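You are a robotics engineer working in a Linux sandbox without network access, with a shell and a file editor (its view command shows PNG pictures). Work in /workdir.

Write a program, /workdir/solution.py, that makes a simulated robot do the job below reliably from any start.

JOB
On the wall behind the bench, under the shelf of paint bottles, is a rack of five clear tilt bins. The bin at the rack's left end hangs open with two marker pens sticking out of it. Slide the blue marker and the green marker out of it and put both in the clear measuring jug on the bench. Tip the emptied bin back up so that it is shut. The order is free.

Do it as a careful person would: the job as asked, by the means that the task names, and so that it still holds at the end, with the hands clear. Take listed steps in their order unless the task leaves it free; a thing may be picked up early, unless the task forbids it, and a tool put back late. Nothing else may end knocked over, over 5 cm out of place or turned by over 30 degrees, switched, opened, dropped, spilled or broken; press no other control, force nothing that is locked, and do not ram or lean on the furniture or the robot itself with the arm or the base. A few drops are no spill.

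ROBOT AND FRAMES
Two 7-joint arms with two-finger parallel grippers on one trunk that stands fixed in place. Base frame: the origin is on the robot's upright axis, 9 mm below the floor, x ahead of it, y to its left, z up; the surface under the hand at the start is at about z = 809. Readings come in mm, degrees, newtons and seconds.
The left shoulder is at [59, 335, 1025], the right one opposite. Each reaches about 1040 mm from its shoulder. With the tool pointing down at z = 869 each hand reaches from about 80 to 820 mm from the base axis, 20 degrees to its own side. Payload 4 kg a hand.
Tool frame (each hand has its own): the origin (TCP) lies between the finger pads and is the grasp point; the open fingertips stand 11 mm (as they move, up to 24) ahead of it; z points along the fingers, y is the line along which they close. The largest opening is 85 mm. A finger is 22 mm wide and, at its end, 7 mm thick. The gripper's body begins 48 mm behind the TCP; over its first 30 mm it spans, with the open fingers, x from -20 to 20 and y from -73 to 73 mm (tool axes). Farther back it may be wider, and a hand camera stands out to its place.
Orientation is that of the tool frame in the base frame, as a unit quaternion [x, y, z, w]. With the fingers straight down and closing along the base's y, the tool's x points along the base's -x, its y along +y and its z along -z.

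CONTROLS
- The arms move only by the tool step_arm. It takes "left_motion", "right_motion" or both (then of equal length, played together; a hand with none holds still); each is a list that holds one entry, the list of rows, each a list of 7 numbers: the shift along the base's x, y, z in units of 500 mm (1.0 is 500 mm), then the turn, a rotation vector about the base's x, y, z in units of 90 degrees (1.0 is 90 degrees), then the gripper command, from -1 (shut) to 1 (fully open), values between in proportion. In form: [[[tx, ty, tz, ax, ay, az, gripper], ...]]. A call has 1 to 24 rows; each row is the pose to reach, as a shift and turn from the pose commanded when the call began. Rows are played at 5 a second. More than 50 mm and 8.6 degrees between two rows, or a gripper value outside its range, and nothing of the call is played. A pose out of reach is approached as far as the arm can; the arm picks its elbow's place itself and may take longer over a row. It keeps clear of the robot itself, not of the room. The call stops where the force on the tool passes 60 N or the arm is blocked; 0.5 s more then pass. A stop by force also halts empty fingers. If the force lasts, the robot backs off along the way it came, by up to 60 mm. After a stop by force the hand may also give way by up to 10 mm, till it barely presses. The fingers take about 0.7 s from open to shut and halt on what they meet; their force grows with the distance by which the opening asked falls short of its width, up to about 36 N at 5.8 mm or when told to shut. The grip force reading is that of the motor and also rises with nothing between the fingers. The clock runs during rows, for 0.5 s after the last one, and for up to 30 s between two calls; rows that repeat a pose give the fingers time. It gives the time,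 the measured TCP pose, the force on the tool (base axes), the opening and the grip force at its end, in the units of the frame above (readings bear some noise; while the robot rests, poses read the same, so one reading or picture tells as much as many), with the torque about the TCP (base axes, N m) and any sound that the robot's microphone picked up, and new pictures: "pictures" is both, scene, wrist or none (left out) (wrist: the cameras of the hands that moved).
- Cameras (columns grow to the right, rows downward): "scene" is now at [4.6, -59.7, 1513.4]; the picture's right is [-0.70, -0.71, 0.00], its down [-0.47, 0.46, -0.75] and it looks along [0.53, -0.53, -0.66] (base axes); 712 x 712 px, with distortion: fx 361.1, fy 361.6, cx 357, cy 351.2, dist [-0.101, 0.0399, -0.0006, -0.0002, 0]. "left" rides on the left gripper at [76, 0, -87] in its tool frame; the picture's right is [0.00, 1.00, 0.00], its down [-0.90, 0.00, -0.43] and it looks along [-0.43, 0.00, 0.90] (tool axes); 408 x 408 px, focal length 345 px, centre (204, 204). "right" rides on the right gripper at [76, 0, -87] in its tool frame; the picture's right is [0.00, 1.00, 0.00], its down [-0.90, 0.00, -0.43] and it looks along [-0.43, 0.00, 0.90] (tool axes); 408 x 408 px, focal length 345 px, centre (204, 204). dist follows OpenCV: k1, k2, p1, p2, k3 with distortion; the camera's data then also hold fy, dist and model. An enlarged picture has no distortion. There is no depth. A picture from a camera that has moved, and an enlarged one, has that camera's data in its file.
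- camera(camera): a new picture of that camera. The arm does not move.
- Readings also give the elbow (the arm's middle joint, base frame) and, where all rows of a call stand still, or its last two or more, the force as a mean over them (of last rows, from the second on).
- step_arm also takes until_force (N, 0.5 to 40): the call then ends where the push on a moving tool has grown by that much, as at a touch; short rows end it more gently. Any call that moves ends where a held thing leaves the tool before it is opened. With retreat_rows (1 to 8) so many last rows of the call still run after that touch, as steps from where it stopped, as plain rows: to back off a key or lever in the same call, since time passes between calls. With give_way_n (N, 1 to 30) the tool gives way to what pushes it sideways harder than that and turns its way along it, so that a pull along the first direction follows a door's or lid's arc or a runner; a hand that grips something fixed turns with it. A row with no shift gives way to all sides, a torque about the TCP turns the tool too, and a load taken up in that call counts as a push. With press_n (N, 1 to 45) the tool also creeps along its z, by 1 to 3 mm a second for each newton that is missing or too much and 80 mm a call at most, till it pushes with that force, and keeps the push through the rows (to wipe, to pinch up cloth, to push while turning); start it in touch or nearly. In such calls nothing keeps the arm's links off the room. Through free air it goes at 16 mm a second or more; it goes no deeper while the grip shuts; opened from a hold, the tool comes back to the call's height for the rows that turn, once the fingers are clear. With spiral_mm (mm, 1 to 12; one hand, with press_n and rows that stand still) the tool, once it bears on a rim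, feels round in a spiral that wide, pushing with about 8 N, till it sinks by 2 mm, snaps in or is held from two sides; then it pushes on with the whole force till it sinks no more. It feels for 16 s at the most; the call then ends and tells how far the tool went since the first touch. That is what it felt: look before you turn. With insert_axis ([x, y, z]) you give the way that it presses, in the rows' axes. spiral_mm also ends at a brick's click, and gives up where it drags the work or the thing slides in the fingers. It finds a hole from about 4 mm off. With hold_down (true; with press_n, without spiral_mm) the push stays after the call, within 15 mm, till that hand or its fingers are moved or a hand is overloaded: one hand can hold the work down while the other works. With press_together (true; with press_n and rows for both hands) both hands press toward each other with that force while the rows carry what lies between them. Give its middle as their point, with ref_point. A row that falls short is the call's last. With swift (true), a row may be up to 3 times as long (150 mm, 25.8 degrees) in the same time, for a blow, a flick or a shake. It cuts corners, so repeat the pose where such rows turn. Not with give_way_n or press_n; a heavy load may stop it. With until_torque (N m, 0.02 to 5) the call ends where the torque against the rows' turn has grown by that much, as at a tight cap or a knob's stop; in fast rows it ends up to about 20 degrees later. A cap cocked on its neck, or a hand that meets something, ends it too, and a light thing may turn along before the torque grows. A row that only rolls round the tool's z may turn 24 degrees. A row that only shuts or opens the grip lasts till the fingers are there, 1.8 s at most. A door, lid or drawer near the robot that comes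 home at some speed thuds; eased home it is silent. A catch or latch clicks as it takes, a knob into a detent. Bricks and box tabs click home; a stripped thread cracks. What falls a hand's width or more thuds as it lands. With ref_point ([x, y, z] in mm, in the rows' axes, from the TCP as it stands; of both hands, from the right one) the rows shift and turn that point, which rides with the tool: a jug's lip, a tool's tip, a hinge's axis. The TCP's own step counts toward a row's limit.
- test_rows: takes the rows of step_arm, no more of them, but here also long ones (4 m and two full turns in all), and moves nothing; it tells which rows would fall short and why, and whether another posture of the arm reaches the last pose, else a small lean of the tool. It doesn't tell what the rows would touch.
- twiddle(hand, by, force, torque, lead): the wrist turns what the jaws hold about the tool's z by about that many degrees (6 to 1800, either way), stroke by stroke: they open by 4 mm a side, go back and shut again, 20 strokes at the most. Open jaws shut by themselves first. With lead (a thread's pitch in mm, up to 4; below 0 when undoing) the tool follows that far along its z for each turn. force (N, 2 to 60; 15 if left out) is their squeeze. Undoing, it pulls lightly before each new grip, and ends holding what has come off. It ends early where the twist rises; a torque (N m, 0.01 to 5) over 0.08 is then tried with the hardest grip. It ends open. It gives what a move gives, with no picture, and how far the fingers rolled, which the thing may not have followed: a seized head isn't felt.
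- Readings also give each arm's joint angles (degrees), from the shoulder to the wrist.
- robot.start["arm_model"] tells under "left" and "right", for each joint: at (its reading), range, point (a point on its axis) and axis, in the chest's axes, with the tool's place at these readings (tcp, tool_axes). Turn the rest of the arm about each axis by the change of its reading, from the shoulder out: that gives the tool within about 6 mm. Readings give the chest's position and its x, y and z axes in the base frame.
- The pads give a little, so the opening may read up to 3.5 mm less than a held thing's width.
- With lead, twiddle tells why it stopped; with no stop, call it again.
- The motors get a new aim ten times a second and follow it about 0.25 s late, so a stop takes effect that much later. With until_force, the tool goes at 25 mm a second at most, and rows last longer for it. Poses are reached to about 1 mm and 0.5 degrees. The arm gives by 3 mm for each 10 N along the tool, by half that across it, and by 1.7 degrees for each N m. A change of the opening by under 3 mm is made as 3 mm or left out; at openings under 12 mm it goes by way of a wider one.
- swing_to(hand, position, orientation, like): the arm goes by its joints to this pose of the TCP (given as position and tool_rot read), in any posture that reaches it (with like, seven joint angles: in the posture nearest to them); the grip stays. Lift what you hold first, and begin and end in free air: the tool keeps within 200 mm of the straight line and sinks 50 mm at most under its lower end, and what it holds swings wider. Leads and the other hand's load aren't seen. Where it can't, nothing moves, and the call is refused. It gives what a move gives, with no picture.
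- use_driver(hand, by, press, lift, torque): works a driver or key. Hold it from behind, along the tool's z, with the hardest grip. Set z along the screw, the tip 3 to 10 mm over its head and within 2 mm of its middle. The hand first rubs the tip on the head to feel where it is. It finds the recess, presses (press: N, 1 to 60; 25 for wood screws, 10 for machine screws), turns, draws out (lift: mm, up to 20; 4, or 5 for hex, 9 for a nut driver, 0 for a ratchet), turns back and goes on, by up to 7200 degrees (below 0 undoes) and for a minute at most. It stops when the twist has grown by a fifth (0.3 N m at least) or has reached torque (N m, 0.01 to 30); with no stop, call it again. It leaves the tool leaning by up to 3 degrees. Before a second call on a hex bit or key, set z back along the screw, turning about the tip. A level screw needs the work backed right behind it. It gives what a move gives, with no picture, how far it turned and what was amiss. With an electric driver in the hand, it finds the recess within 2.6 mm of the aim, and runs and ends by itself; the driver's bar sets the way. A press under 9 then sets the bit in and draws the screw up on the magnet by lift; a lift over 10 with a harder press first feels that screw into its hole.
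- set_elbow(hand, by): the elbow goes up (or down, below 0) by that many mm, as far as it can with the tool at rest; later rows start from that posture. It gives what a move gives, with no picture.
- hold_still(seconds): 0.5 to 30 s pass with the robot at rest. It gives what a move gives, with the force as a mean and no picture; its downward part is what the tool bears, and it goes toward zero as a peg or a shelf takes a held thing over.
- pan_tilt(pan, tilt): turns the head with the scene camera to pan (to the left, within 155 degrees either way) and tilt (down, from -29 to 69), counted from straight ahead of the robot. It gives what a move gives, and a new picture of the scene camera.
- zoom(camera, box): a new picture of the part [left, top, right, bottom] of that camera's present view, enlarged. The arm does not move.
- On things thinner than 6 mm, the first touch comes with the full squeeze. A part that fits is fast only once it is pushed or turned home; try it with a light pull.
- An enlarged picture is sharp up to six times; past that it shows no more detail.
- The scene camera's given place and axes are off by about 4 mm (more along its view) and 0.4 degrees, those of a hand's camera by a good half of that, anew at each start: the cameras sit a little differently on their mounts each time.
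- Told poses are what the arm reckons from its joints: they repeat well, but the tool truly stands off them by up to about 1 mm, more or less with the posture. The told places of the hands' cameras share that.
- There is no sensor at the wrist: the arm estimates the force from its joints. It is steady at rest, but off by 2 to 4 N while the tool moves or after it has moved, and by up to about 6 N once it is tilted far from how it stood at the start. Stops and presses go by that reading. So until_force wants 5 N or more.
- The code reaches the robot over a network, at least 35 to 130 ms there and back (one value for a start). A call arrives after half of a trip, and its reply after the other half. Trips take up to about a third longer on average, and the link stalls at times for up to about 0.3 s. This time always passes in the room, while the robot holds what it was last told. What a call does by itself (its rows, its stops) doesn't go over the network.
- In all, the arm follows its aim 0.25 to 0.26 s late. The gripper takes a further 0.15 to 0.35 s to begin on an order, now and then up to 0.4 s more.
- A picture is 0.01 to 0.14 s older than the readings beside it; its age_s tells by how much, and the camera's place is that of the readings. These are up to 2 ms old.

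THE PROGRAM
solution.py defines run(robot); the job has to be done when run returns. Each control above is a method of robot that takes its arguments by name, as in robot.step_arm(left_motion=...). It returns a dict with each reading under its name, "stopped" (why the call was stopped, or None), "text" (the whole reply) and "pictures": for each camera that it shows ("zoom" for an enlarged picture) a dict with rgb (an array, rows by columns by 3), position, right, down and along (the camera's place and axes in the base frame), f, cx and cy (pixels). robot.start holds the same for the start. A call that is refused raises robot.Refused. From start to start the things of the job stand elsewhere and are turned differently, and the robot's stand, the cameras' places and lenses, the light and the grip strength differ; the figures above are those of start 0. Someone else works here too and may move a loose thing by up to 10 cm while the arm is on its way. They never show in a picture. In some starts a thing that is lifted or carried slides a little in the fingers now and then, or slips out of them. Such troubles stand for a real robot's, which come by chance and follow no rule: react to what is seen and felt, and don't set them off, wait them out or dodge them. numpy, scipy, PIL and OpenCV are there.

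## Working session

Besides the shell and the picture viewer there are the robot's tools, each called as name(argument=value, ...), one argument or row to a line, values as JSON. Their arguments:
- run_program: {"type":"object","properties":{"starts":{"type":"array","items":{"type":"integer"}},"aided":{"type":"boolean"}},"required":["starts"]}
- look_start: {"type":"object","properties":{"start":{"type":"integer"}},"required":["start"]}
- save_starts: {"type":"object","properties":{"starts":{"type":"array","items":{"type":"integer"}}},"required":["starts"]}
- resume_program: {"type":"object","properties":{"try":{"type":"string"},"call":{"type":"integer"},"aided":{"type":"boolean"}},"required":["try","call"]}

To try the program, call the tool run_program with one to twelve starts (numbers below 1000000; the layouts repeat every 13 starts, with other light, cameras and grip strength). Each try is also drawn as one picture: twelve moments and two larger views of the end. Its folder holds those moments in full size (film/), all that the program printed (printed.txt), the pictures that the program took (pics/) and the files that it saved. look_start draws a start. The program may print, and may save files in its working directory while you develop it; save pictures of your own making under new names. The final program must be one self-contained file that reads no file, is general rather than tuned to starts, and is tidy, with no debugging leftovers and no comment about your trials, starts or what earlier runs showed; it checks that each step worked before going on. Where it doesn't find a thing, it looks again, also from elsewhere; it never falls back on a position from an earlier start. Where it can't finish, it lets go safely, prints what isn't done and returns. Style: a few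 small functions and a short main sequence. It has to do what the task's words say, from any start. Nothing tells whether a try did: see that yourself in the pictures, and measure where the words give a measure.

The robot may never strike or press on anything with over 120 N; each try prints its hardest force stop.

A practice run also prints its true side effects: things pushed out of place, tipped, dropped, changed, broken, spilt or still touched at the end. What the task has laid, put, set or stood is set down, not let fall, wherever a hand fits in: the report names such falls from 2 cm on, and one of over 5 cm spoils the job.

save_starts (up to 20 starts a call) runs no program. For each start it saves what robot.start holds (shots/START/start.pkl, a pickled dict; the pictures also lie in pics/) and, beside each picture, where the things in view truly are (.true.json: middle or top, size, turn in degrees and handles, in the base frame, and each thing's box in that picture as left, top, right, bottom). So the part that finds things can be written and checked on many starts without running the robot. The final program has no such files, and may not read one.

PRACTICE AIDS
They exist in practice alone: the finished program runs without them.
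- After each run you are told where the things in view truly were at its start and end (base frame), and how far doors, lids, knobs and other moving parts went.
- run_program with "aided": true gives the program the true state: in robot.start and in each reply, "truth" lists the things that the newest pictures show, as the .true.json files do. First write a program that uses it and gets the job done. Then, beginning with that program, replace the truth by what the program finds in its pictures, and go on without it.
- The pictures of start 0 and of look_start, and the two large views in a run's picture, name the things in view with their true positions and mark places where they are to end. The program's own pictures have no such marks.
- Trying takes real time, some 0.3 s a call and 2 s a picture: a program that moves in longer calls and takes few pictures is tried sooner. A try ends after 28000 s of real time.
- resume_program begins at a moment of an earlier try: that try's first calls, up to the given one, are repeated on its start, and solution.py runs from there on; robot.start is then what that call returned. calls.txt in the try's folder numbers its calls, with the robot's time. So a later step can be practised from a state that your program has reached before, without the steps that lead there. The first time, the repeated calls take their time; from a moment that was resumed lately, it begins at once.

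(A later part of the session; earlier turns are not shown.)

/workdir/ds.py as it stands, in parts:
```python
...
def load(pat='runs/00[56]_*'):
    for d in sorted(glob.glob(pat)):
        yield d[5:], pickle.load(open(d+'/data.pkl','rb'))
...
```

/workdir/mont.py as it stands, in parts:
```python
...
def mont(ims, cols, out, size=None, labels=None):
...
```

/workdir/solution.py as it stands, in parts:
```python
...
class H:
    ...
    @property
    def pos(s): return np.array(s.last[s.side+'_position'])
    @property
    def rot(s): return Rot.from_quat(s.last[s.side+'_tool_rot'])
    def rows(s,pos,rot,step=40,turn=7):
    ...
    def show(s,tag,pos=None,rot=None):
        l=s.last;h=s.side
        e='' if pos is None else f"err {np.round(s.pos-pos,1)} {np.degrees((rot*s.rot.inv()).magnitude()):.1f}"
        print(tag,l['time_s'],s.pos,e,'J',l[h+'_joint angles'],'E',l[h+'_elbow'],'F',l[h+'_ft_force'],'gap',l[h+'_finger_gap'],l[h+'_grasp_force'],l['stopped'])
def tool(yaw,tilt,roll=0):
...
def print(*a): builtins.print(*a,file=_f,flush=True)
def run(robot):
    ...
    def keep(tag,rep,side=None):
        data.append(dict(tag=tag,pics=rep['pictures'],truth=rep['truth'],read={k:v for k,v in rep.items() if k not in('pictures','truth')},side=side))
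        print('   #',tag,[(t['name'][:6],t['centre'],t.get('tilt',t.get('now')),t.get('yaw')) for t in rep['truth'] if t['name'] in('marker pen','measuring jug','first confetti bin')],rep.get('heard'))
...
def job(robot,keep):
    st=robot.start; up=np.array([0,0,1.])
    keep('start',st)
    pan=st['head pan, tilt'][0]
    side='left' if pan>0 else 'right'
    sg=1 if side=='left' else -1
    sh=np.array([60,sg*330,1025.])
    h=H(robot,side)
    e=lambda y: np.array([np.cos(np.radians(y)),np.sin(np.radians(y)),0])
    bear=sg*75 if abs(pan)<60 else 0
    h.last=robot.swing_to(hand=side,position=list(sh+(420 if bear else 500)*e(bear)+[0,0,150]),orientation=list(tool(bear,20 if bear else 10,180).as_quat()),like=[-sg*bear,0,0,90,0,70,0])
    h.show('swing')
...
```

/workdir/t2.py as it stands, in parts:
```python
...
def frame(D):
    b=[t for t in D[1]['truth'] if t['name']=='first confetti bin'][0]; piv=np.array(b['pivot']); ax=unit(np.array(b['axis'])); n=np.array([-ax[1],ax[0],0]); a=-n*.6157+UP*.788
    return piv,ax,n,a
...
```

```bash
cd /workdir && cat > main.py <<'E'
"""Moves the blue and the green marker from the open tilt bin to the jug, then shuts the bin.

Lengths are in mm and angles in degrees. Image points are complex numbers, column + row * 1j.
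"""
import itertools

import cv2
import numpy as np
from scipy import ndimage
from scipy.spatial.transform import Rotation

UP = np.array([0.0, 0.0, 1.0])
OPEN = 85
CAP_TINT = {"blue": 0.22 + 0.115j, "green": 0.36 - 0.64j}  # log(G / R) + log(B / G) * 1j
CAP_HEIGHT = 1215      # of the markers' upper caps, roughly: enough to aim the hand's camera
CAP_TO_TIP = 142       # from the middle of one cap to the marker's far end
BIN_SLOPE = 38         # of the open bin's front, from upright
HINGE_HEIGHT = 304     # of the bin's hinge over the bench
JUG_FLOOR = (49, 4)    # radius and height
JUG_RIM = (59, 144)


class Failed(Exception):
    """A step cannot be done."""


class Slipped(Exception):
    """The marker is not between the fingers."""


# ---------------------------------------------------------------- geometry

def length(v):
    return np.linalg.norm(v, axis=-1)


def heading(yaw):
    return np.array([np.cos(np.radians(yaw)), np.sin(np.radians(yaw)), 0.0])


def bearing(v):
    return np.degrees(np.arctan2(v[1], v[0]))


def tool(yaw, tilt):
    """The fingers tilted from straight down toward the heading, with the camera above them."""
    return Rotation.from_euler("ZYZ", [yaw, 180 - tilt, 180], degrees=True)


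class Rack:
    """The open bin's frame, from the upper caps of the two markers that lie on its front."""

    def __init__(self, blue, green):
        middle = (blue + green) / 2
        self.yaw = max(bearing(green - blue) + np.array([90, -90]), key=lambda y: heading(y) @ middle)
        self.out, self.right = -heading(self.yaw), heading(self.yaw - 90)
        self.hinge = middle - self.on_front(BIN_SLOPE, 142.5, -8)
        self.bench = self.hinge[2] - HINGE_HEIGHT

    def at(self, right, out, up):
        return self.hinge + right * self.right + out * self.out + up * UP

    def on_front(self, angle, along, off=0):
        """From the hinge to a point by the bin's front, when the bin is open by that angle."""
        sin, cos = np.sin(np.radians(angle)), np.cos(np.radians(angle))
        return (along * sin + off * cos) * self.out + (along * cos - off * sin) * UP


# ---------------------------------------------------------------- vision

def project(pic, points):
    seen = points - pic["position"]
    flat = (seen @ pic["right"] + 1j * (seen @ pic["down"])) / np.maximum(seen @ pic["along"], 1)
    return pic["cx"] - 0.5 + 1j * (pic["cy"] - 0.5) + pic["f"] * flat


def tint(pic):
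    """Each pixel's colour without its brightness, balanced on the coolest pale surfaces."""
    r, g, b = np.log(cv2.GaussianBlur(pic["rgb"].astype(np.float32), (0, 0), 1.2) + 8).transpose(2, 0, 1)
    raw = (g - r) + 1j * (b - g)
    pale = ndimage.uniform_filter(raw, 9)[::4, ::4]
    pale = pale[abs(pale) < 0.3]
    white = pale[np.argsort(pale.real + pale.imag)][int(0.85 * pale.size):int(0.97 * pale.size)]
    return raw - white.mean() if white.size else raw


def cap_rays(pic, colour):
    """For each patch of the caps' colour: its ray, and its size at a depth of 1."""
    likeness = tint(pic) / CAP_TINT[colour]
    mask = (likeness.real > 0.55) & (likeness.real < 1.8) & (abs(np.angle(likeness)) < 0.45)
    mask = cv2.morphologyEx(mask.astype(np.uint8), cv2.MORPH_OPEN, np.ones((3, 3)))
    _, _, stats, centres = cv2.connectedComponentsWithStats(mask)
    axes = np.array([pic["right"], pic["down"]]) / pic["f"]
    return [(pic["along"] + (centre + 0.5 - [pic["cx"], pic["cy"]]) @ axes, np.sqrt(area) / pic["f"])
            for centre, area in zip(centres[1:], stats[1:, cv2.CC_STAT_AREA]) if area >= 20]


def caps_in_stereo(pics, colour):
    """The middles of the caps of that colour that both pictures show, the highest first."""
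    eyes = np.array([pic["position"] for pic in pics])
    caps = []
    for (ray0, size0), (ray1, size1) in itertools.product(*(cap_rays(pic, colour) for pic in pics)):
        depths = np.linalg.lstsq(np.c_[ray0, -ray1], eyes[1] - eyes[0], rcond=None)[0]
        ends, sizes = eyes + depths[:, None] * [ray0, ray1], depths * [size0, size1]
        if length(ends[0] - ends[1]) < 6 and 10 < min(sizes) and max(sizes) < 26:
            caps.append(ends.mean(axis=0))
    return sorted(caps, key=lambda cap: -cap[2])


def rack_in_scene(pic):
    """The rack, roughly, from a blue and a green cap side by side; None if they don't show."""
    def caps(colour):
        drop = CAP_HEIGHT - pic["position"][2]
        return [pic["position"] + ray * drop / ray[2] for ray, size in cap_rays(pic, colour)
                if ray[2] < -0.22 and 14 < size * drop / ray[2] < 26]

    pairs = [pair for pair in itertools.product(*map(caps, CAP_TINT)) if 30 < length(pair[0] - pair[1]) < 75]
    return Rack(*pairs[0]) if pairs else None


def edge_field(pic, faint):
    """Edge directions as doubled angles, for either the faint edges of clear plastic or bold ones."""
    image = cv2.GaussianBlur(np.log(pic["rgb"].astype(np.float32) + 25), (0, 0), 0.9)
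    slope = cv2.Sobel(image, -1, 1, 0) + 1j * cv2.Sobel(image, -1, 0, 1)
    field = ndimage.gaussian_filter((slope ** 2).sum(axis=2), 1)
    energy = ndimage.gaussian_filter((abs(slope) ** 2).sum(axis=2), 1) + 1e-6
    if faint:
        return field / (energy + 1.5 * np.median(energy)) / (1 + energy ** 2)
    return field / (energy + 1)


def edge_match(pic, field, lines):
    """How well each line of points runs along the picture's edges, from -1 to 1."""
    points = project(pic, lines)
    steps = np.diff(points)
    middles = points[..., 1:] - steps / 2
    edges = ndimage.map_coordinates(field, [middles.imag, middles.real], order=1)
    return (-edges * np.conj(steps / (abs(steps) + 1e-9)) ** 2).real.mean(axis=-1)


def jug_in(pic, near, reach):
    """The middle of the jug's base, where its floor and rim clearly fit best; else None."""
    grid = np.arange(-reach, reach + 1, 2.5)
    places = near + np.array(list(itertools.product(grid, grid, [0])))
    circle = np.array([heading(yaw) for yaw in range(0, 361, 9)])
    field = edge_field(pic, faint=True)
    floor, rim = (edge_match(pic, field, places[:, None] + radius * circle + height * UP).clip(0)
                  for radius, height in (JUG_FLOOR, JUG_RIM))
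    scores = np.sqrt(floor * rim)
    best = places[scores.argmax()]
    rival = scores[length(places - best) > 20].max()
    return best if scores.max() > max(0.26, 1.35 * rival) else None


# ---------------------------------------------------------------- the arm

class Hand:
    def __init__(self, robot, side):
        self.robot, self.side, self.reply = robot, side, robot.start
        self.sign = 1 if side == "left" else -1
        self.shoulder = np.array([59.0, 335.0 * self.sign, 1025.0])
        self.opening = OPEN
        self.camera_error = np.zeros(3)

    @property
    def pos(self):
        return np.array(self.reply[self.side + "_position"])

    @property
    def rot(self):
        return Rotation.from_quat(self.reply[self.side + "_tool_rot"])

    @property
    def gap(self):
        return self.reply[self.side + "_finger_gap"]

    def play(self, shifts, turns, **options):
        rows = np.c_[np.array(shifts) / 500, np.array(turns) / 90, [2 * self.opening / OPEN - 1] * len(shifts)]
        self.reply = self.robot.step_arm(**{self.side + "_motion": [rows.tolist()]}, **options)

    def glide(self, pos, rot, step, **options):
        """Goes straight toward the pose; tells whether something stopped the hand."""
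        for _ in range(4):
            shift, turn = pos - self.pos, (rot * self.rot.inv()).as_rotvec(degrees=True)
            count = int(max(length(shift) / step, length(turn) / 7)) + 1
            parts = np.arange(1, count + 1)[:24, None] / count
            self.play(parts * shift, parts * turn, **options)
            if count <= 24 or self.reply["stopped"]:
                break
        return bool(self.reply["stopped"])

    def is_at(self, pos, rot):
        return length(pos - self.pos) < 8 and np.degrees((rot * self.rot.inv()).magnitude()) < 4

    def move(self, pos, rot=None, step=40):
        """Reaches the pose through free air, or raises."""
        rot = self.rot if rot is None else rot
        held = self.holds()
        stopped = self.glide(pos, rot, step)
        if not stopped and not self.is_at(pos, rot):
            self.swing(pos, rot)
        if held and not self.holds():
            raise Slipped
        if not self.is_at(pos, rot):
            raise Failed("the hand's way is blocked")

    def swing(self, pos, rot):
        posture = [-bearing(pos - self.shoulder), 0, 0, 90, 0, 70, 0]
        self.reply = self.robot.swing_to(hand=self.side, position=pos.tolist(),
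                                         orientation=rot.as_quat().tolist(), like=posture)

    def grip(self, opening):
        self.opening = opening
        self.play(np.zeros((2, 3)), np.zeros((2, 3)))

    def holds(self):
        return self.opening == 0 and 12 < self.gap < 24

    def look(self):
        pic = self.robot.camera(camera=self.side)["pictures"][self.side]
        return dict(pic, position=pic["position"] - self.rot.apply(self.camera_error))

    def look_twice(self, pos, rot):
        """Two pictures with open fingers, from either side of the pose."""
        self.opening = OPEN
        pics = []
        for aside in (-35, 35):
            self.move(pos + rot.apply([0, aside, 0]), rot)
            pics.append(self.look())
        return pics

    def calibrate(self):
        """Finds how the camera sits on its mount from where it sees the open fingers."""
        corners = [(11, 49.5, -15), (10, 49.5, 10), (10, 42.5, 10), (-10, 42.5, 10), (-11, 42.5, -15)]
        outline = np.concatenate([np.linspace(a, b, 8, endpoint=False) for a, b in zip(corners, corners[1:])])
        errors = np.array(list(itertools.product(range(-8, 9), range(-8, 9), range(-12, 13))), float)
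        pic = self.look()
        field = edge_field(pic, faint=False)
        origins = self.pos + self.rot.apply(errors)[:, None]
        scores = sum(edge_match(pic, field, origins + self.rot.apply(outline * [1, k, 1])) for k in (-1, 1))
        self.camera_error = errors[scores.argmax()]

    def easy_yaw(self, point, yaw):
        """The heading nearest to yaw at which the wrist is comfortable over the point."""
        def strain(turn):
            wrist = (point - 164 * heading(yaw + turn) - self.shoulder)[:2]
            return abs(turn) + 3 * max(0, 250 - length(wrist), length(wrist) - 520) - 0.05 * wrist[0]

        return yaw + min(range(-90, 91, 10), key=strain)


# ---------------------------------------------------------------- finding things

def find_rack(robot, hands):
    """Takes the arms out of the head's view and looks round for the two markers."""
    pan = robot.start["head pan, tilt"][0]
    aside, ahead = (75, 420, 20), (0, 500, 10)
    for yaw, reach, tilt in (aside, ahead) if abs(pan) < 65 else (ahead, aside):
        for hand in hands:
            if hand.sign * pan > -30:
                hand.swing(hand.shoulder + reach * heading(hand.sign * yaw) + 150 * UP, tool(hand.sign * yaw, tilt))
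        for turn in (0, -30, 30):
            robot.pan_tilt(pan=pan + turn, tilt=25)
            rack = rack_in_scene(robot.zoom(camera="scene", box=[186, 166, 526, 506])["pictures"]["zoom"])
            if rack:
                return rack
    raise Failed("the bin with the markers is not in sight")


def caps_in_bin(hand, rack, height=175):
    """By colour, the upper cap of each marker that sticks out of the bin."""
    pics = hand.look_twice(rack.at(0, 165, height), tool(rack.yaw, 52))
    mouth = rack.hinge + rack.on_front(BIN_SLOPE, 142)
    return {colour: cap for colour in CAP_TINT for cap in caps_in_stereo(pics, colour)[:1]
            if length(cap - mouth) < 100 and cap[2] > mouth[2] - 35}


def measure_rack(hand, rough):
    hand.move(rough.at(35, 190, 175), tool(rough.yaw, 52))
    hand.calibrate()
    for height in (175, 205):
        caps = caps_in_bin(hand, rough, height)
        if len(caps) == 2:
            return Rack(**caps)
    raise Failed("the hand's camera does not see both markers")


def over_bench(hand, rack, point, height):
    """The pose from which the hand's camera looks down on that point of the bench."""
    yaw = hand.easy_yaw(point, rack.yaw)
    return point - 70 * heading(yaw) + height * UP, tool(yaw, 32)


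def find_jug(hand, rack):
    for right, out in ((-60, 380), (-180, 400), (80, 400), (-60, 460), (-320, 380), (220, 380)):
        point = rack.at(right, out, -HINGE_HEIGHT)
        hand.move(*over_bench(hand, rack, point, 410))
        jug = jug_in(hand.look(), point, 220)
        if jug is not None:
            return jug
    raise Failed("the jug is not in sight")


def markers_in_jug(hand, rack, jug):
    pics = hand.look_twice(*over_bench(hand, rack, jug, 330))
    seen = jug_in(pics[1], jug, 130)
    jug = jug if seen is None else seen
    return {colour for colour in CAP_TINT for cap in caps_in_stereo(pics, colour)
            if length((cap - jug)[:2]) < JUG_RIM[0] + 8 and 80 < cap[2] - jug[2] < JUG_RIM[1] + 6}


# ---------------------------------------------------------------- the steps

def slide_out(hand, rack, cap):
    """Pulls the marker out by its upper end; gives its lower end in the tool's frame."""
    axis, rot = rack.on_front(BIN_SLOPE, 1), tool(rack.yaw, 60)
    hand.opening = 40
    hand.move(cap - 9 * axis - rot.apply([0, 0, 70]), rot)
    hand.grip(40)
    hand.move(cap - 9 * axis, rot, step=20)
    hand.grip(0)
    if not hand.holds():
        raise Slipped
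    tip = rot.inv().apply(cap - CAP_TO_TIP * axis - hand.pos)
    hand.move(hand.pos + 130 * axis, rot, step=20)
    return tip


def hover_over_jug(hand, rack, jug):
    """Follows the jug until it is seen twice in the same place, the second time from close by."""
    hand.move(*over_bench(hand, rack, jug, 410))
    for _ in range(6):
        seen = jug_in(hand.look(), jug, 130)
        if seen is not None and length(seen - jug) < 6 and hand.pos[2] < jug[2] + 350:
            return seen
        jug = find_jug(hand, rack) if seen is None else seen
        hand.move(*over_bench(hand, rack, jug, 315))
    raise Failed("the jug cannot be made out")


def stand_in_jug(hand, rack, jug, tip, aside):
    """Lowers the marker till it stands on the jug's floor and lets go; gives the jug's place."""
    for ahead, right in ((18, aside), (0, aside), (24, -aside / 2), (12, 0)):
        jug = hover_over_jug(hand, rack, jug)
        yaw = hand.easy_yaw(jug, rack.yaw)
        rot = tool(yaw, 32)
        standing = jug + ahead * heading(yaw) + right * heading(yaw - 90) + JUG_FLOOR[1] * UP - rot.apply(tip)
        hand.move(standing + 165 * UP, rot)
        touched = hand.glide(standing - 12 * UP, rot, 10, until_force=6)
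        if not hand.holds():
            raise Slipped
        if touched and hand.pos[2] < standing[2] + 10 and jug_in(hand.look(), jug, 25) is not None:
            hand.grip(32)
            hand.move(standing + 120 * UP, rot, step=25)
            return jug
        hand.move(standing + 175 * UP, rot, step=25)
    raise Failed("the marker does not go down into the jug")


def move_marker(hand, rack, jug, colour):
    """Takes one marker from the bin to the jug; gives the jug's place."""
    for _ in range(3):
        cap = caps_in_bin(hand, rack).get(colour)
        if cap is None:
            raise Failed(f"the {colour} marker is not in sight")
        try:
            tip = slide_out(hand, rack, cap)
            jug = stand_in_jug(hand, rack, jug, tip, -16 if colour == "blue" else 16)
        except Slipped:
            hand.grip(40)
            hand.move(hand.pos - hand.rot.apply([0, 0, 70]))
        done = colour in markers_in_jug(hand, rack, jug)
        hand.move(hand.pos + 70 * UP)
        if done:
            return jug
    raise Failed(f"the {colour} marker keeps slipping")


def bin_angle(hand, rack):
    """How far the bin is open, from where the white top of its handle shows."""
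    hand.move(rack.at(0, 190, 130), tool(rack.yaw, 70))
    pic = hand.look()
    field = edge_field(pic, faint=False)
    angles = np.arange(-4, BIN_SLOPE + 4)
    across = np.linspace(-28, 28, 15)[:, None] * rack.right
    scores = sum(edge_match(pic, field, np.array([rack.hinge + rack.on_front(a, 101, off) + across for a in angles]))
                 for off in (3, 22.5))
    return angles[scores.argmax()]


def shut_bin(hand, rack):
    """Pushes the bin's front along its arc with the closed fingers, till it meets its stop."""
    rot = tool(rack.yaw, 65)
    hinge = rack.hinge - rot.apply([11, 0, 24])
    arc = np.array([hinge + rack.on_front(angle, 75, 2) for angle in np.linspace(BIN_SLOPE + 4, -10, 24)])
    for force in (15, 28, 40):
        hand.grip(0)
        hand.move(arc[0] + 45 * rack.out - 5 * UP, rot)
        hand.move(arc[0] + 20 * rack.out - 5 * UP, rot)
        hand.play(arc - hand.pos, np.zeros_like(arc), until_force=force)
        home = hand.reply["stopped"] and (hand.pos - hinge) @ rack.out < 1
        hand.glide(hand.pos + 60 * rack.out, rot, 30)
        if home:
            bin_angle(hand, rack)
            return
    raise Failed("the bin does not shut")


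def run(robot):
    to_do = ["blue marker into the jug", "green marker into the jug", "bin shut"]
    hands = [Hand(robot, side) for side in ("left", "right")]
    try:
        rough = find_rack(robot, hands)
        hand = min(hands, key=lambda h: length(h.shoulder - rough.at(0, 300, 0)))
        rack = measure_rack(hand, rough)
        jug = find_jug(hand, rack)
        for colour in CAP_TINT:
            jug = move_marker(hand, rack, jug, colour)
            to_do.pop(0)
        shut_bin(hand, rack)
    except (Failed, robot.Refused) as reason:
        print(f"Not done: {', '.join(to_do)} ({reason})")
E
cat > wrap.py <<'E'


# ======== development wrapper
import pickle as _pk, time as _tm, functools as _ft
_log=open('log.txt','w'); _data=[]
np.set_printoptions(precision=1,suppress=True,linewidth=200)
def _p(*a): print(*a,file=_log,flush=True)
def _fmt(x):
    if isinstance(x,Rack): return f'Rack({x.hinge},{x.yaw:.1f})'
    return str(x)
def _trace(name):
    f=globals()[name]
    @_ft.wraps(f)
    def g(*a,**k):
        _data.append(dict(call='>'+name))
        try: r=f(*a,**k)
        except Exception as e: _p('  <',name,'raised',repr(e)); raise
        _p('  <',name,[x for x in a if isinstance(x,str)],_fmt(r)); return r
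    globals()[name]=g
for _n in 'find_rack caps_in_bin measure_rack find_jug markers_in_jug slide_out hover_over_jug stand_in_jug move_marker bin_angle shut_bin jug_in caps_in_stereo find_fallen pick_up lay_down tip_in_hand'.split():
    if _n in globals(): _trace(_n)
class _Spy:
    def __init__(s,r): s._r=r; s.start=r.start; s.Refused=r.Refused; s.n=0
    def __getattr__(s,name):
        f=getattr(s._r,name)
        def g(**k):
            s.n+=1
            if '_before' in globals(): k=_before(s,name,k)
            try: r=f(**k)
            except s._r.Refused as e: _p(s.n,name,'REFUSED',e); raise
            h=k.get('hand') or ('left' if 'left_motion' in k else 'right' if 'right_motion' in k else None)
            if h: _p(s.n,name,h[0],len(k.get(h+'_motion',[[]])[0]),r['time_s'],np.array(r[h+'_position']),'J',np.array(r[h+'_joint angles']).astype(int),'F',r[h+'_ft_force'],'gap',r[h+'_finger_gap'],r.get('heard') or '',r['stopped'] or '')
            else: _p(s.n,name)
            if r.get('truth'): _p('   #',[(t['name'][:6],t['centre'],t.get('tilt',t.get('now')),t.get('yaw')) for t in r['truth'] if t['name'] in('marker pen','measuring jug','first confetti bin')])
            _data.append(dict(call=name,n=s.n,args=k,reply=r))
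            return r
        return g
_run=run
def run(robot):
    t=_tm.process_time()
    try: _run(_Spy(robot))
    finally:
        _p('cpu',_tm.process_time()-t); _pk.dump(_data,open('data.pkl','wb'))
E
cat main.py wrap.py > solution.py; python3 -c "import main"
```

```text
(no output)
```

run_program(
  starts=[21,112],
)

```text
start 21: the program ran to its end; ended at 148 s after 81 calls; force stops 0; side effects: none; picture: runs/008_start21/film.png
truly, at the start (base frame, mm): marker pen middle [836.0, 177.0, 1160.0], turned 2.0 degrees; measuring jug middle [452.0, 128.0, 864.0], turned 116.0 degrees; marker pen middle [838.0, 127.0, 1160.0], turned 2.0 degrees; first confetti bin middle [873.0, 153.0, 1140.0], turned to 38.0 degrees (shut 0.0, open 38.0); wrapped mug blank middle [394.0, 478.0, 840.0], turned -88.0 degrees; filled resin mold middle [418.0, -322.0, 798.0], turned 1.0 degrees; misprinted card middle [399.0, 308.0, 792.0], turned -88.0 degrees; filled resin mold middle [421.0, -421.0, 798.0], turned -4.0 degrees; battery pack middle [526.0, -558.0, 823.0], turned -78.0 degrees; drying cabinet start key middle [644.0, -141.0, 892.0], slid to -0.0 (shut 0.0, open 4.0); misprinted card middle [390.0, 608.0, 792.0], turned -88.0 degrees; mug press clamp lever middle [777.0, 375.0, 966.0], turned to 0.0 degrees (shut 0.0, open 50.0); drying cabinet door middle [633.0, 42.0, 912.0], turned to 0.0 degrees (shut 0.0, open 115.0)
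truly, at the end (base frame, mm): marker pen middle [450.0, 118.0, 860.0], turned -50.0 degrees; measuring jug middle [448.0, 127.0, 864.0], turned 117.0 degrees; marker pen middle [434.0, 94.0, 869.0], turned -5.0 degrees; first confetti bin middle [901.0, 154.0, 1133.0], turned to -0.0 degrees (shut 0.0, open 38.0); mica jar middle [913.0, 54.0, 1124.0], turned -105.0 degrees; first mica bin middle [905.0, 29.0, 1133.0], turned to -0.0 degrees (shut 0.0, open 38.0); mica jar middle [914.0, 4.0, 1124.0], turned -91.0 degrees; glitter jar middle [898.0, 156.0, 1377.0], turned -103.0 degrees; glitter jar middle [899.0, 93.0, 1377.0], turned -108.0 degrees; flock jar middle [917.0, -71.0, 1124.0], turned -96.0 degrees; glitter jar middle [903.0, 30.0, 1377.0], turned -100.0 degrees; acrylic paint bottle middle [896.0, 262.0, 1402.0], turned -87.0 degrees; first flock bin middle [909.0, -96.0, 1133.0], turned to -0.0 degrees (shut 0.0, open 38.0); acrylic paint bottle middle [893.0, 307.0, 1402.0], turned -76.0 degrees; glitter jar middle [904.0, -31.0, 1377.0], turned -93.0 degrees; flock jar middle [918.0, -121.0, 1124.0], turned -109.0 degrees
truly, parts that move: first confetti bin turns from 0 (shut) to 38 (open) degrees: 38 at the start, -0 to 38 on the way, -0 at the end; drying cabinet start key slides from 0 (shut) to 4 (open) mm: -0 at the start, -0 to -0 on the way, -0 at the end; mug press clamp lever turns from 0 (shut) to 50 (open) degrees: 0 at the start, 0 to 0 on the way, 0 at the end; drying cabinet door turns from 0 (shut) to 115 (open) degrees: 0 at the start, 0 to 0 on the way, 0 at the end; first mica bin turns from 0 (shut) to 38 (open) degrees: -0 at the start, -0 to -0 on the way, -0 at the end; first flock bin turns from 0 (shut) to 38 (open)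 degrees: -0 at the start, -0 to -0 on the way, -0 at the end; mug press power switch turns from 0 (shut) to 40 (open) degrees: -0 at the start, -0 to -0 on the way, -0 at the end
Not done: bin shut (the bin does not shut)

start 112: the program ran to its end; ended at 121 s after 72 calls; force stops 0; side effects: none; picture: runs/008_start112/film.png
truly, at the start (base frame, mm): marker pen middle [535.0, 789.0, 1162.0], turned 47.0 degrees; measuring jug middle [297.0, 483.0, 866.0], turned 161.0 degrees; marker pen middle [571.0, 755.0, 1162.0], turned 47.0 degrees; first confetti bin middle [578.0, 798.0, 1142.0], turned to 38.0 degrees (shut 0.0, open 38.0); drying cabinet door middle [487.0, 551.0, 914.0], turned to 0.0 degrees (shut 0.0, open 115.0); wet watercolor card middle [380.0, 340.0, 794.0], turned -43.0 degrees; drying cabinet start key middle [624.0, 428.0, 894.0], slid to -0.0 (shut 0.0, open 4.0); staple strip middle [569.0, -489.0, 798.0], turned -143.0 degrees; drying cabinet middle [607.0, 628.0, 914.0], turned -43.0 degrees; filled resin mold middle [592.0, 141.0, 800.0], turned 46.0 degrees; booklet pages middle [452.0, -613.0, 794.0], turned -135.0 degrees
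truly, at the end (base frame, mm): marker pen middle [308.0, 471.0, 863.0], turned 116.0 degrees; measuring jug middle [297.0, 482.0, 866.0], turned 161.0 degrees; marker pen middle [335.0, 469.0, 870.0], turned 93.0 degrees; first confetti bin middle [597.0, 818.0, 1135.0], turned to -0.0 degrees (shut 0.0, open 38.0); mica jar middle [676.0, 757.0, 1126.0], turned -60.0 degrees; first mica bin middle [688.0, 733.0, 1135.0], turned to -0.0 degrees (shut 0.0, open 38.0); mica jar middle [712.0, 722.0, 1126.0], turned -46.0 degrees; glitter jar middle [594.0, 818.0, 1379.0], turned -58.0 degrees; glitter jar middle [638.0, 774.0, 1379.0], turned -63.0 degrees; flock jar middle [767.0, 671.0, 1126.0], turned -51.0 degrees; glitter jar middle [686.0, 733.0, 1379.0], turned -55.0 degrees; acrylic paint bottle middle [516.0, 891.0, 1404.0], turned -42.0 degrees; first flock bin middle [779.0, 647.0, 1135.0], turned to -0.0 degrees (shut 0.0, open 38.0); acrylic paint bottle middle [483.0, 921.0, 1404.0], turned -31.0 degrees; glitter jar middle [730.0, 690.0, 1379.0], turned -48.0 degrees; flock jar middle [803.0, 637.0, 1126.0], turned -64.0 degrees
truly, parts that move: first confetti bin turns from 0 (shut) to 38 (open) degrees: 38 at the start, -0 to 38 on the way, -0 at the end; drying cabinet door turns from 0 (shut) to 115 (open) degrees: 0 at the start, 0 to 0 on the way, 0 at the end; drying cabinet start key slides from 0 (shut) to 4 (open) mm: -0 at the start, -0 to -0 on the way, -0 at the end; mug press clamp lever turns from 0 (shut) to 50 (open) degrees: 0 at the start, 0 to 0 on the way, 0 at the end; mug press power switch turns from 0 (shut) to 40 (open) degrees: -0 at the start, -0 to -0 on the way, -0 at the end; mug press heater jaw slides from 0 (shut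) to 5 (open) mm: -0 at the start, -0 to -0 on the way, -0 at the end; first mica bin turns from 0 (shut) to 38 (open) degrees: -0 at the start, -0 to -0 on the way, -0 at the end; first flock bin turns from 0 (shut) to 38 (open) degrees: -0 at the start, -0 to -0 on the way, -0 at the end
Not done: bin shut (the bin does not shut)
```

```bash
cd /workdir && cut -c1-190 runs/008_start21/log.txt | grep -v camera
```

```text
1 swing_to l 0 8.8 [ 167.2  741.  1175.1] J [-54   0  21  85   0  74   1] F [-1.1, -1.7, -1.2] gap 85.3  
2 swing_to r 0 18.4 [ 167.5 -740.3 1175.1] J [ 45 -41  59  86  53  99 -47] F [1.6, 0.4, -0.3] gap 85.3  
3 pan_tilt
4 zoom
  < find_rack [] Rack([ 881.   145.  1097.8],1.8)
5 step_arm l 21 24.8 [ 692.8  103.4 1272.2] J [  3  26 -51  61  62  67 -54] F [-0.9, -1.1, -0.2] gap 85.3  
7 step_arm l 2 26.1 [ 714.9  174.5 1273.3] J [ -9  25 -55  63  57  61 -47] F [-0.9, -2.6, 0.4] gap 85.3  
9 step_arm l 2 27.9 [ 717.8  105.9 1272.4] J [  4  29 -50  56  62  67 -51] F [-0.8, -2.5, 0.1] gap 85.3  
  < caps_in_stereo ['blue'] [array([ 795.8,  175.3, 1210.4])]
  < caps_in_stereo ['green'] [array([ 795.5,  125.5, 1213.6])]
  < caps_in_bin [] {'blue': array([ 795.8,  175.3, 1210.4]), 'green': array([ 795.5,  125.5, 1213.6])}
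  < measure_rack [] Rack([ 877.1  149.9 1094.7],-0.3)
11 step_arm l 8 31.4 [ 427.2  211.9 1200.8] J [-29 -15 -40  95  -3  65 -11] F [0.0, -0.4, 0.6] gap 85.3  
  < jug_in [] [457.4 117.1 790.7]
  < find_jug [] [457.4 117.1 790.7]
13 step_arm l 8 34.8 [ 711.6  186.4 1270.4] J [-11  22 -50  66  49  56 -41] F [0.4, -2.1, -0.4] gap 85.3  
15 step_arm l 2 36.0 [ 711.4  115.1 1268.8] J [  2  26 -47  60  56  62 -48] F [-0.5, -3.0, 0.9] gap 85.3  
  < caps_in_stereo ['blue'] [array([ 794.3,  174.9, 1213.1])]
  < caps_in_stereo ['green'] [array([ 796.2,  125.7, 1212.9])]
  < caps_in_bin [] {'blue': array([ 794.3,  174.9, 1213.1]), 'green': array([ 796.2,  125.7, 1212.9])}
17 step_arm l 2 38.6 [ 739.6  175.1 1242.2] J [ -7  22 -43  76  62  42 -57] F [-0.3, -2.1, -0.4] gap 40.1  
18 step_arm l 2 39.6 [ 739.7  175.2 1242. ] J [ -7  22 -43  76  62  42 -57] F [-0.3, -2.1, -0.4] gap 40.1  
19 step_arm l 4 41.1 [ 800.5  175.  1205.3] J [ -4  31 -41  70  67  39 -57] F [0.3, -2.3, 1.0] gap 40.1  
20 step_arm l 2 42.7 [ 800.6  175.1 1205.2] J [ -5  31 -41  70  67  39 -57] F [0.2, -2.7, 1.2] gap 17.7  
21 step_arm l 7 44.7 [ 720.1  175.4 1307.8] J [ -9  20 -47  68  54  49 -46] F [1.0, -3.4, 1.0] gap 17.7  
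  < slide_out [] [-49.5   0.2 122.3]
22 step_arm l 9 47.3 [ 387.4  118.1 1200.6] J [-16 -10 -54  91  11  69 -39] F [-0.3, -1.0, 0.5] gap 17.7  
  < jug_in [] [454.9 114.6 790.7]
24 step_arm l 3 48.7 [ 384.9  114.2 1106.1] J [-18  -9 -60 107  16  54 -49] F [-0.3, -2.3, 1.0] gap 17.7  
  < jug_in [] [457.4 114.6 790.7]
  < hover_over_jug [] [457.4 114.6 790.7]
26 step_arm l 2 49.9 [ 452.6  130.5 1088.7] J [-21   4 -64 105  32  52 -58] F [-0.4, -1.9, -0.4] gap 17.7  
27 step_arm l 18 57.4 [452.9 130.8 927.1] J [   2   21  -48  125   72   39 -103] F [-1.9, -0.5, 0.9] gap 17.7  stopped in row 18 (left hand): the force on the tool changed by as much as was 
  < jug_in [] [459.9 114.6 790.7]
29 step_arm l 2 58.9 [452.9 130.8 927. ] J [   2   21  -48  125   72   39 -103] F [-1.8, -0.9, 0.1] gap 32.0  
30 step_arm l 5 60.5 [ 452.4  131.1 1045.2] J [-13   7 -59 111  40  46 -67] F [-0.9, -1.2, -1.4] gap 32.0  
  < stand_in_jug [] [457.4 114.6 790.7]
31 step_arm l 3 61.9 [ 387.7  149.7 1120.7] J [-15 -14 -47 108   8  53 -36] F [-1.0, -0.6, 0.6] gap 85.3  
33 step_arm l 2 63.7 [ 387.6   79.9 1120.3] J [-24   3 -82 101  33  64 -68] F [-0.9, -1.4, 0.5] gap 85.3  
  < jug_in [] [457.4 114.6 790.7]
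  < caps_in_stereo ['blue'] [array([419.6,  98.1, 910.1])]
  < caps_in_stereo ['green'] []
  < markers_in_jug [] {'blue'}
35 step_arm l 2 65.1 [ 388.2   80.4 1190.9] J [-25  -3 -76  89  22  72 -54] F [-2.7, 0.3, 0.4] gap 85.3  
  < move_marker ['blue'] [457.4 114.6 790.7]
36 step_arm l 9 68.2 [ 711.1  186.  1269. ] J [-15  26 -62  66  58  60 -46] F [-0.9, -2.5, 1.0] gap 85.3  
38 step_arm l 2 70.1 [ 712.5  116.8 1270.8] J [ -2  29 -59  60  64  66 -50] F [-0.7, -1.9, 1.5] gap 85.3  
  < caps_in_stereo ['blue'] []
  < caps_in_stereo ['green'] [array([ 796.8,  125.7, 1211.8])]
  < caps_in_bin [] {'green': array([ 796.8,  125.7, 1211.8])}
40 step_arm l 2 72.5 [ 741.3  125.2 1239. ] J [ -5  29 -54  72  74  52 -63] F [-2.1, -3.0, 1.3] gap 39.4  
41 step_arm l 2 73.5 [ 741.4  125.3 1238.9] J [ -5  29 -54  72  74  52 -63] F [-2.2, -3.0, 1.3] gap 39.4  
42 step_arm l 4 74.9 [ 802.5  124.6 1204.8] J [ -2  37 -51  66  79  50 -63] F [-1.1, -2.9, 1.0] gap 39.4  
43 step_arm l 2 76.5 [ 802.7  124.9 1204.3] J [ -2  37 -51  66  79  49 -63] F [-0.3, -3.6, 1.6] gap 17.7  
44 step_arm l 7 78.5 [ 722.6  126.  1306. ] J [ -5  27 -58  63  68  59 -54] F [0.4, -1.4, -0.5] gap 17.7  
  < slide_out [] [-49.7  -0.7 122.8]
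45 step_arm l 9 81.0 [ 386.7  115.2 1201.6] J [-21 -11 -56  91   9  69 -37] F [0.1, -2.1, 0.0] gap 17.7  
  < jug_in [] [454.9 114.6 790.7]
47 step_arm l 3 82.4 [ 385.   114.9 1105. ] J [-24 -11 -63 107  13  53 -46] F [-0.8, -2.1, 0.6] gap 17.7  
  < jug_in [] [454.9 114.6 790.7]
  < hover_over_jug [] [454.9 114.6 790.7]
49 step_arm l 2 84.3 [ 450.3   97.2 1091.2] J [-16  12 -73 102  44  60 -72] F [-1.9, -1.7, -0.1] gap 17.7  
50 step_arm l 18 92.0 [449.1  97.7 926.1] J [   3   26  -55  121   74   47 -108] F [0.1, -2.2, 1.9] gap 17.7  stopped in row 18 (left hand): the force on the tool changed by as much as was a
  < jug_in [] None
52 step_arm l 7 94.2 [ 450.3   98.4 1100.4] J [-17  11 -73 100  42  61 -69] F [-0.7, -2.1, -0.9] gap 17.7  
53 step_arm l 4 96.7 [ 385.1  115.  1199.4] J [-23 -12 -58  91   8  69 -37] F [-1.9, -3.2, -0.5] gap 17.7  
  < jug_in [] [457.4 114.6 790.7]
55 step_arm l 3 98.1 [ 387.6  115.5 1106.5] J [-26 -11 -63 107  11  52 -44] F [-0.3, -0.8, 1.2] gap 17.7  
  < jug_in [] [457.4 114.6 790.7]
  < hover_over_jug [] [457.4 114.6 790.7]
57 step_arm l 2 100.6 [ 434.3   97.7 1090.8] J [-64 -10 -97 104   9  48 -40] F [-1.6, -0.9, -0.5] gap 17.7  
58 step_arm l 18 108.2 [435.1  98.4 926. ] J [ -90  -24 -120  123   -9   16  -29] F [1.7, 0.4, 1.7] gap 17.7  stopped in row 18 (left hand): the force on the tool changed by as much as was a
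  < jug_in [] [457.4 112.1 790.7]
60 step_arm l 2 109.8 [434.7  97.9 926. ] J [ -91  -24 -120  123   -8   16  -28] F [1.0, 0.4, 1.5] gap 32.0  
61 step_arm l 5 111.4 [ 433.7   98.  1045.7] J [ -70  -15 -100  110    3   40  -35] F [-1.8, -0.3, -0.3] gap 32.0  
  < stand_in_jug [] [457.4 114.6 790.7]
62 step_arm l 3 113.1 [ 388.2  149.4 1120.5] J [-27 -17 -53 108   0  53 -28] F [-0.8, -2.2, -1.3] gap 85.3  
64 step_arm l 2 114.2 [ 386.9   80.5 1119.9] J [-44 -17 -78 101   1  56 -37] F [-2.1, -0.1, 0.9] gap 85.3  
  < jug_in [] [452.4 112.1 790.7]
  < caps_in_stereo ['blue'] [array([413.2, 108.7, 912.6])]
  < caps_in_stereo ['green'] [array([413.4,  92.7, 929.7])]
  < markers_in_jug [] {'green', 'blue'}
66 step_arm l 2 115.4 [ 387.2   80.6 1190.4] J [-42 -16 -73  89   2  68 -35] F [-1.6, -1.5, -0.5] gap 85.3  
  < move_marker ['green'] [457.4 114.6 790.7]
67 step_arm l 2 117.4 [ 387.    81.  1190.4] J [-42 -16 -73  89   2  68 -35] F [-1.3, -1.5, -0.3] gap 0.0  
68 step_arm l 10 120.0 [ 754.   150.5 1144.6] J [-129  -29 -134   90  -17    5   -4] F [-0.4, -3.5, 1.0] gap 0.0  
69 step_arm l 1 120.8 [ 779.2  149.6 1143.9] J [-134  -31 -138   87  -17    4   -3] F [0.5, -2.4, 1.5] gap 0.0  
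70 step_arm l 24 126.6 [ 847.6  150.4 1170. ] J [-144  -36 -144   69  -15   14   -5] F [-4.5, -2.3, 0.7] gap 0.0 thud stopped in row 23 (left hand): the force on the tool changed by as much 
71 step_arm l 2 127.7 [ 787.9  151.2 1170.5] J [-136  -30 -139   82  -13    9   -6] F [0.8, -2.2, 1.7] gap 0.0  
72 step_arm l 2 128.7 [ 788.2  151.3 1170.2] J [-136  -30 -139   82  -13    9   -6] F [0.8, -2.0, 1.9] gap 0.0  
73 step_arm l 2 129.7 [ 754.   150.9 1144.9] J [-130  -28 -136   91  -13    3   -7] F [2.0, -1.7, 2.2] gap 0.0  
74 step_arm l 1 130.5 [ 779.6  150.3 1144.1] J [-135  -30 -139   86  -14    5   -6] F [1.2, -1.5, 2.0] gap 0.0  
75 step_arm l 24 136.6 [ 847.6  150.2 1169.6] J [-144  -37 -144   69  -16   15   -4] F [-5.8, -2.9, 0.5] gap 0.0  stopped in row 24 (left hand): the force on the tool changed by as much as w
76 step_arm l 2 137.8 [ 789.   150.4 1170.9] J [-135  -30 -138   81  -15   10   -6] F [0.9, -3.1, 2.1] gap 0.0  
77 step_arm l 2 138.8 [ 789.2  150.5 1170.5] J [-135  -30 -137   81  -15   10   -6] F [0.8, -3.0, 2.1] gap 0.0  
78 step_arm l 2 139.9 [ 753.8  150.8 1144.6] J [-130  -29 -134   91  -15    4   -6] F [0.3, -2.7, 1.4] gap 0.0  
79 step_arm l 1 140.7 [ 779.2  149.1 1144.5] J [-135  -30 -140   86  -15    5   -5] F [-0.3, -2.3, -0.3] gap 0.0  
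80 step_arm l 24 146.8 [ 848.1  151.2 1168.7] J [-145  -37 -144   68  -17   15   -4] F [-34.6, 2.3, 2.9] gap 0.0  
81 step_arm l 2 147.9 [ 801.7  151.5 1169. ] J [-137  -32 -139   80  -16   10   -4] F [1.9, -2.9, 2.1] gap 0.0  
  < shut_bin raised Failed('the bin does not shut')
cpu 1.8692450790000001
```

```bash
cd /workdir && cat > v.py <<'E'
import sys,pickle,glob; from mont import *
# v.py size run:n,n,n run:n ...
ims=[];lab=[]
for a in sys.argv[2:]:
    r,ns=a.split(':'); D=pickle.load(open(f'runs/{r}/data.pkl','rb'))
    for d in D:
        if 'n' in d and d['reply'].get('pictures') and (ns=='all' or str(d['n']) in ns.split(',')):
            for p in d['reply']['pictures'].values(): ims.append(p['rgb'][...,::-1].copy()); lab.append(f"{r[9:]}:{d['n']}")
sz=int(sys.argv[1]); mont(ims,min(len(ims),1640//sz),'tmp/m.png',sz,lab)
E
python3 v.py 408 008_start21:28,34,51,59,65 008_start112:27,50,55,56; grep -n "camera" runs/008_start112/log.txt | tr '\n' ' '; grep "bin_angle" runs/008_start112/log.txt
```

```text
6:5 camera 8:7 camera 10:9 camera 16:11 camera 20:13 camera 22:15 camera 33:22 camera 36:24 camera 41:27 camera 47:31 camera 49:33 camera 57:36 camera 59:38 camera 70:45 camera 73:47 camera 78:50 camera 84:54 camera 86:56 camera 
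```

View /workdir/tmp/m.png

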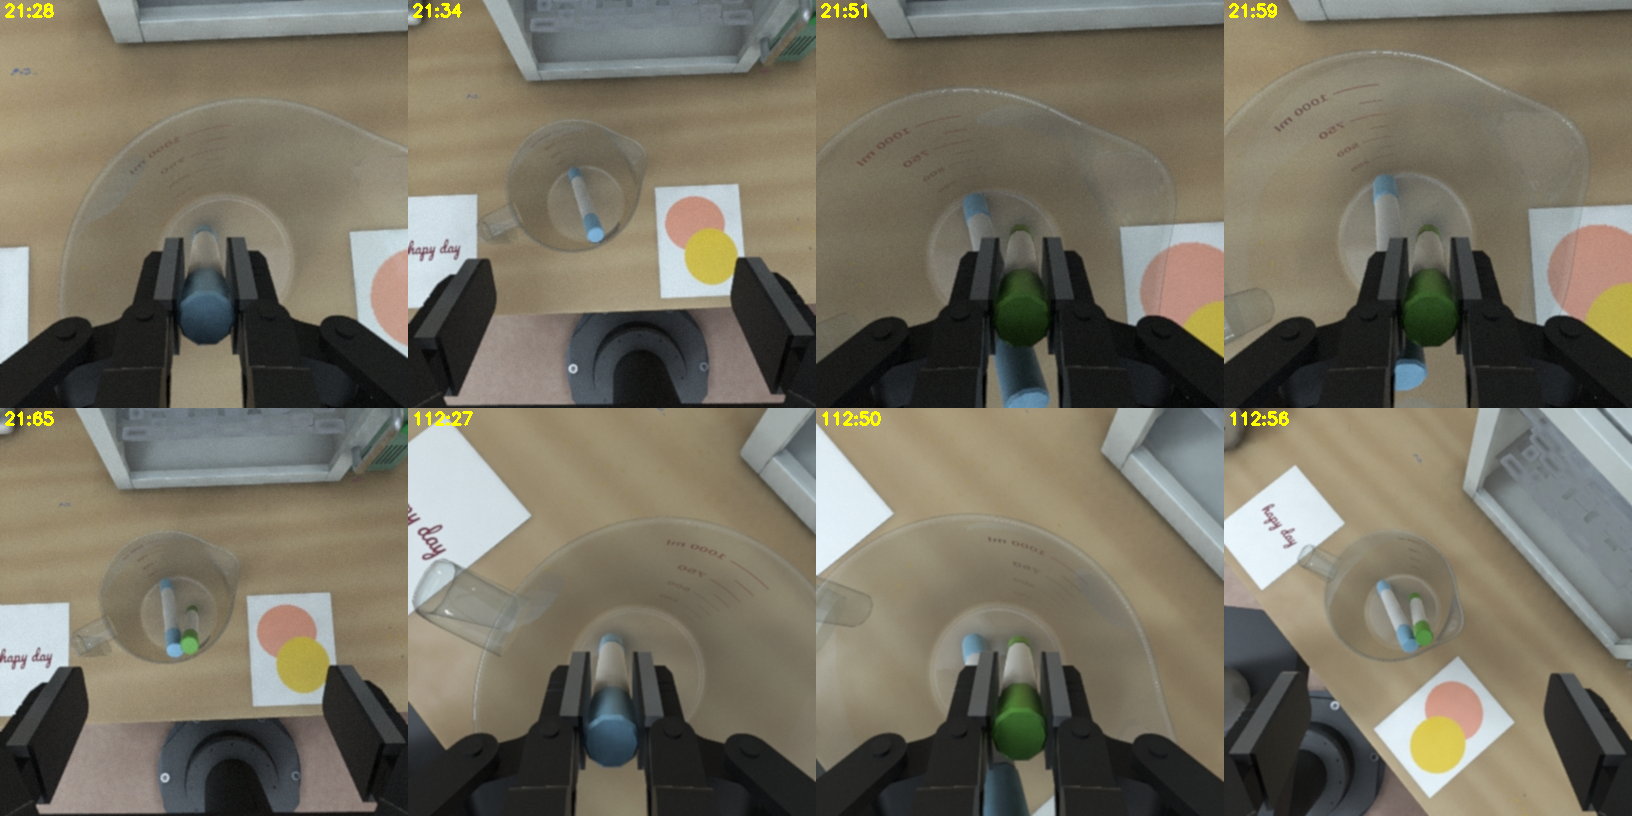

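```bash
cd /workdir && python3 - <<'E'
s=open('main.py').read()
s=s.replace("def jug_in(pic, near, reach):","def jug_in(pic, near, reach, least=0.33):").replace("max(0.26, 1.35 * rival)","max(least, 1.3 * rival)")
s=s.replace("jug_in(hand.look(), jug, 25) is not None","jug_in(hand.look(), jug, 25, 0.16) is not None")
s=s.replace("((18, aside), (0, aside), (24, -aside / 2), (12, 0))","((22, aside), (15, 1.4 * aside), (28, 0), (22, -aside))").replace('-16 if colour == "blue" else 16','-15 if colour == "blue" else 15')
s=s.replace("@ rack.out < 1\n","@ rack.out < 8\n")
open('main.py','w').write(s)
E
cat main.py wrap.py > solution.py
```

```text
(no output)
```

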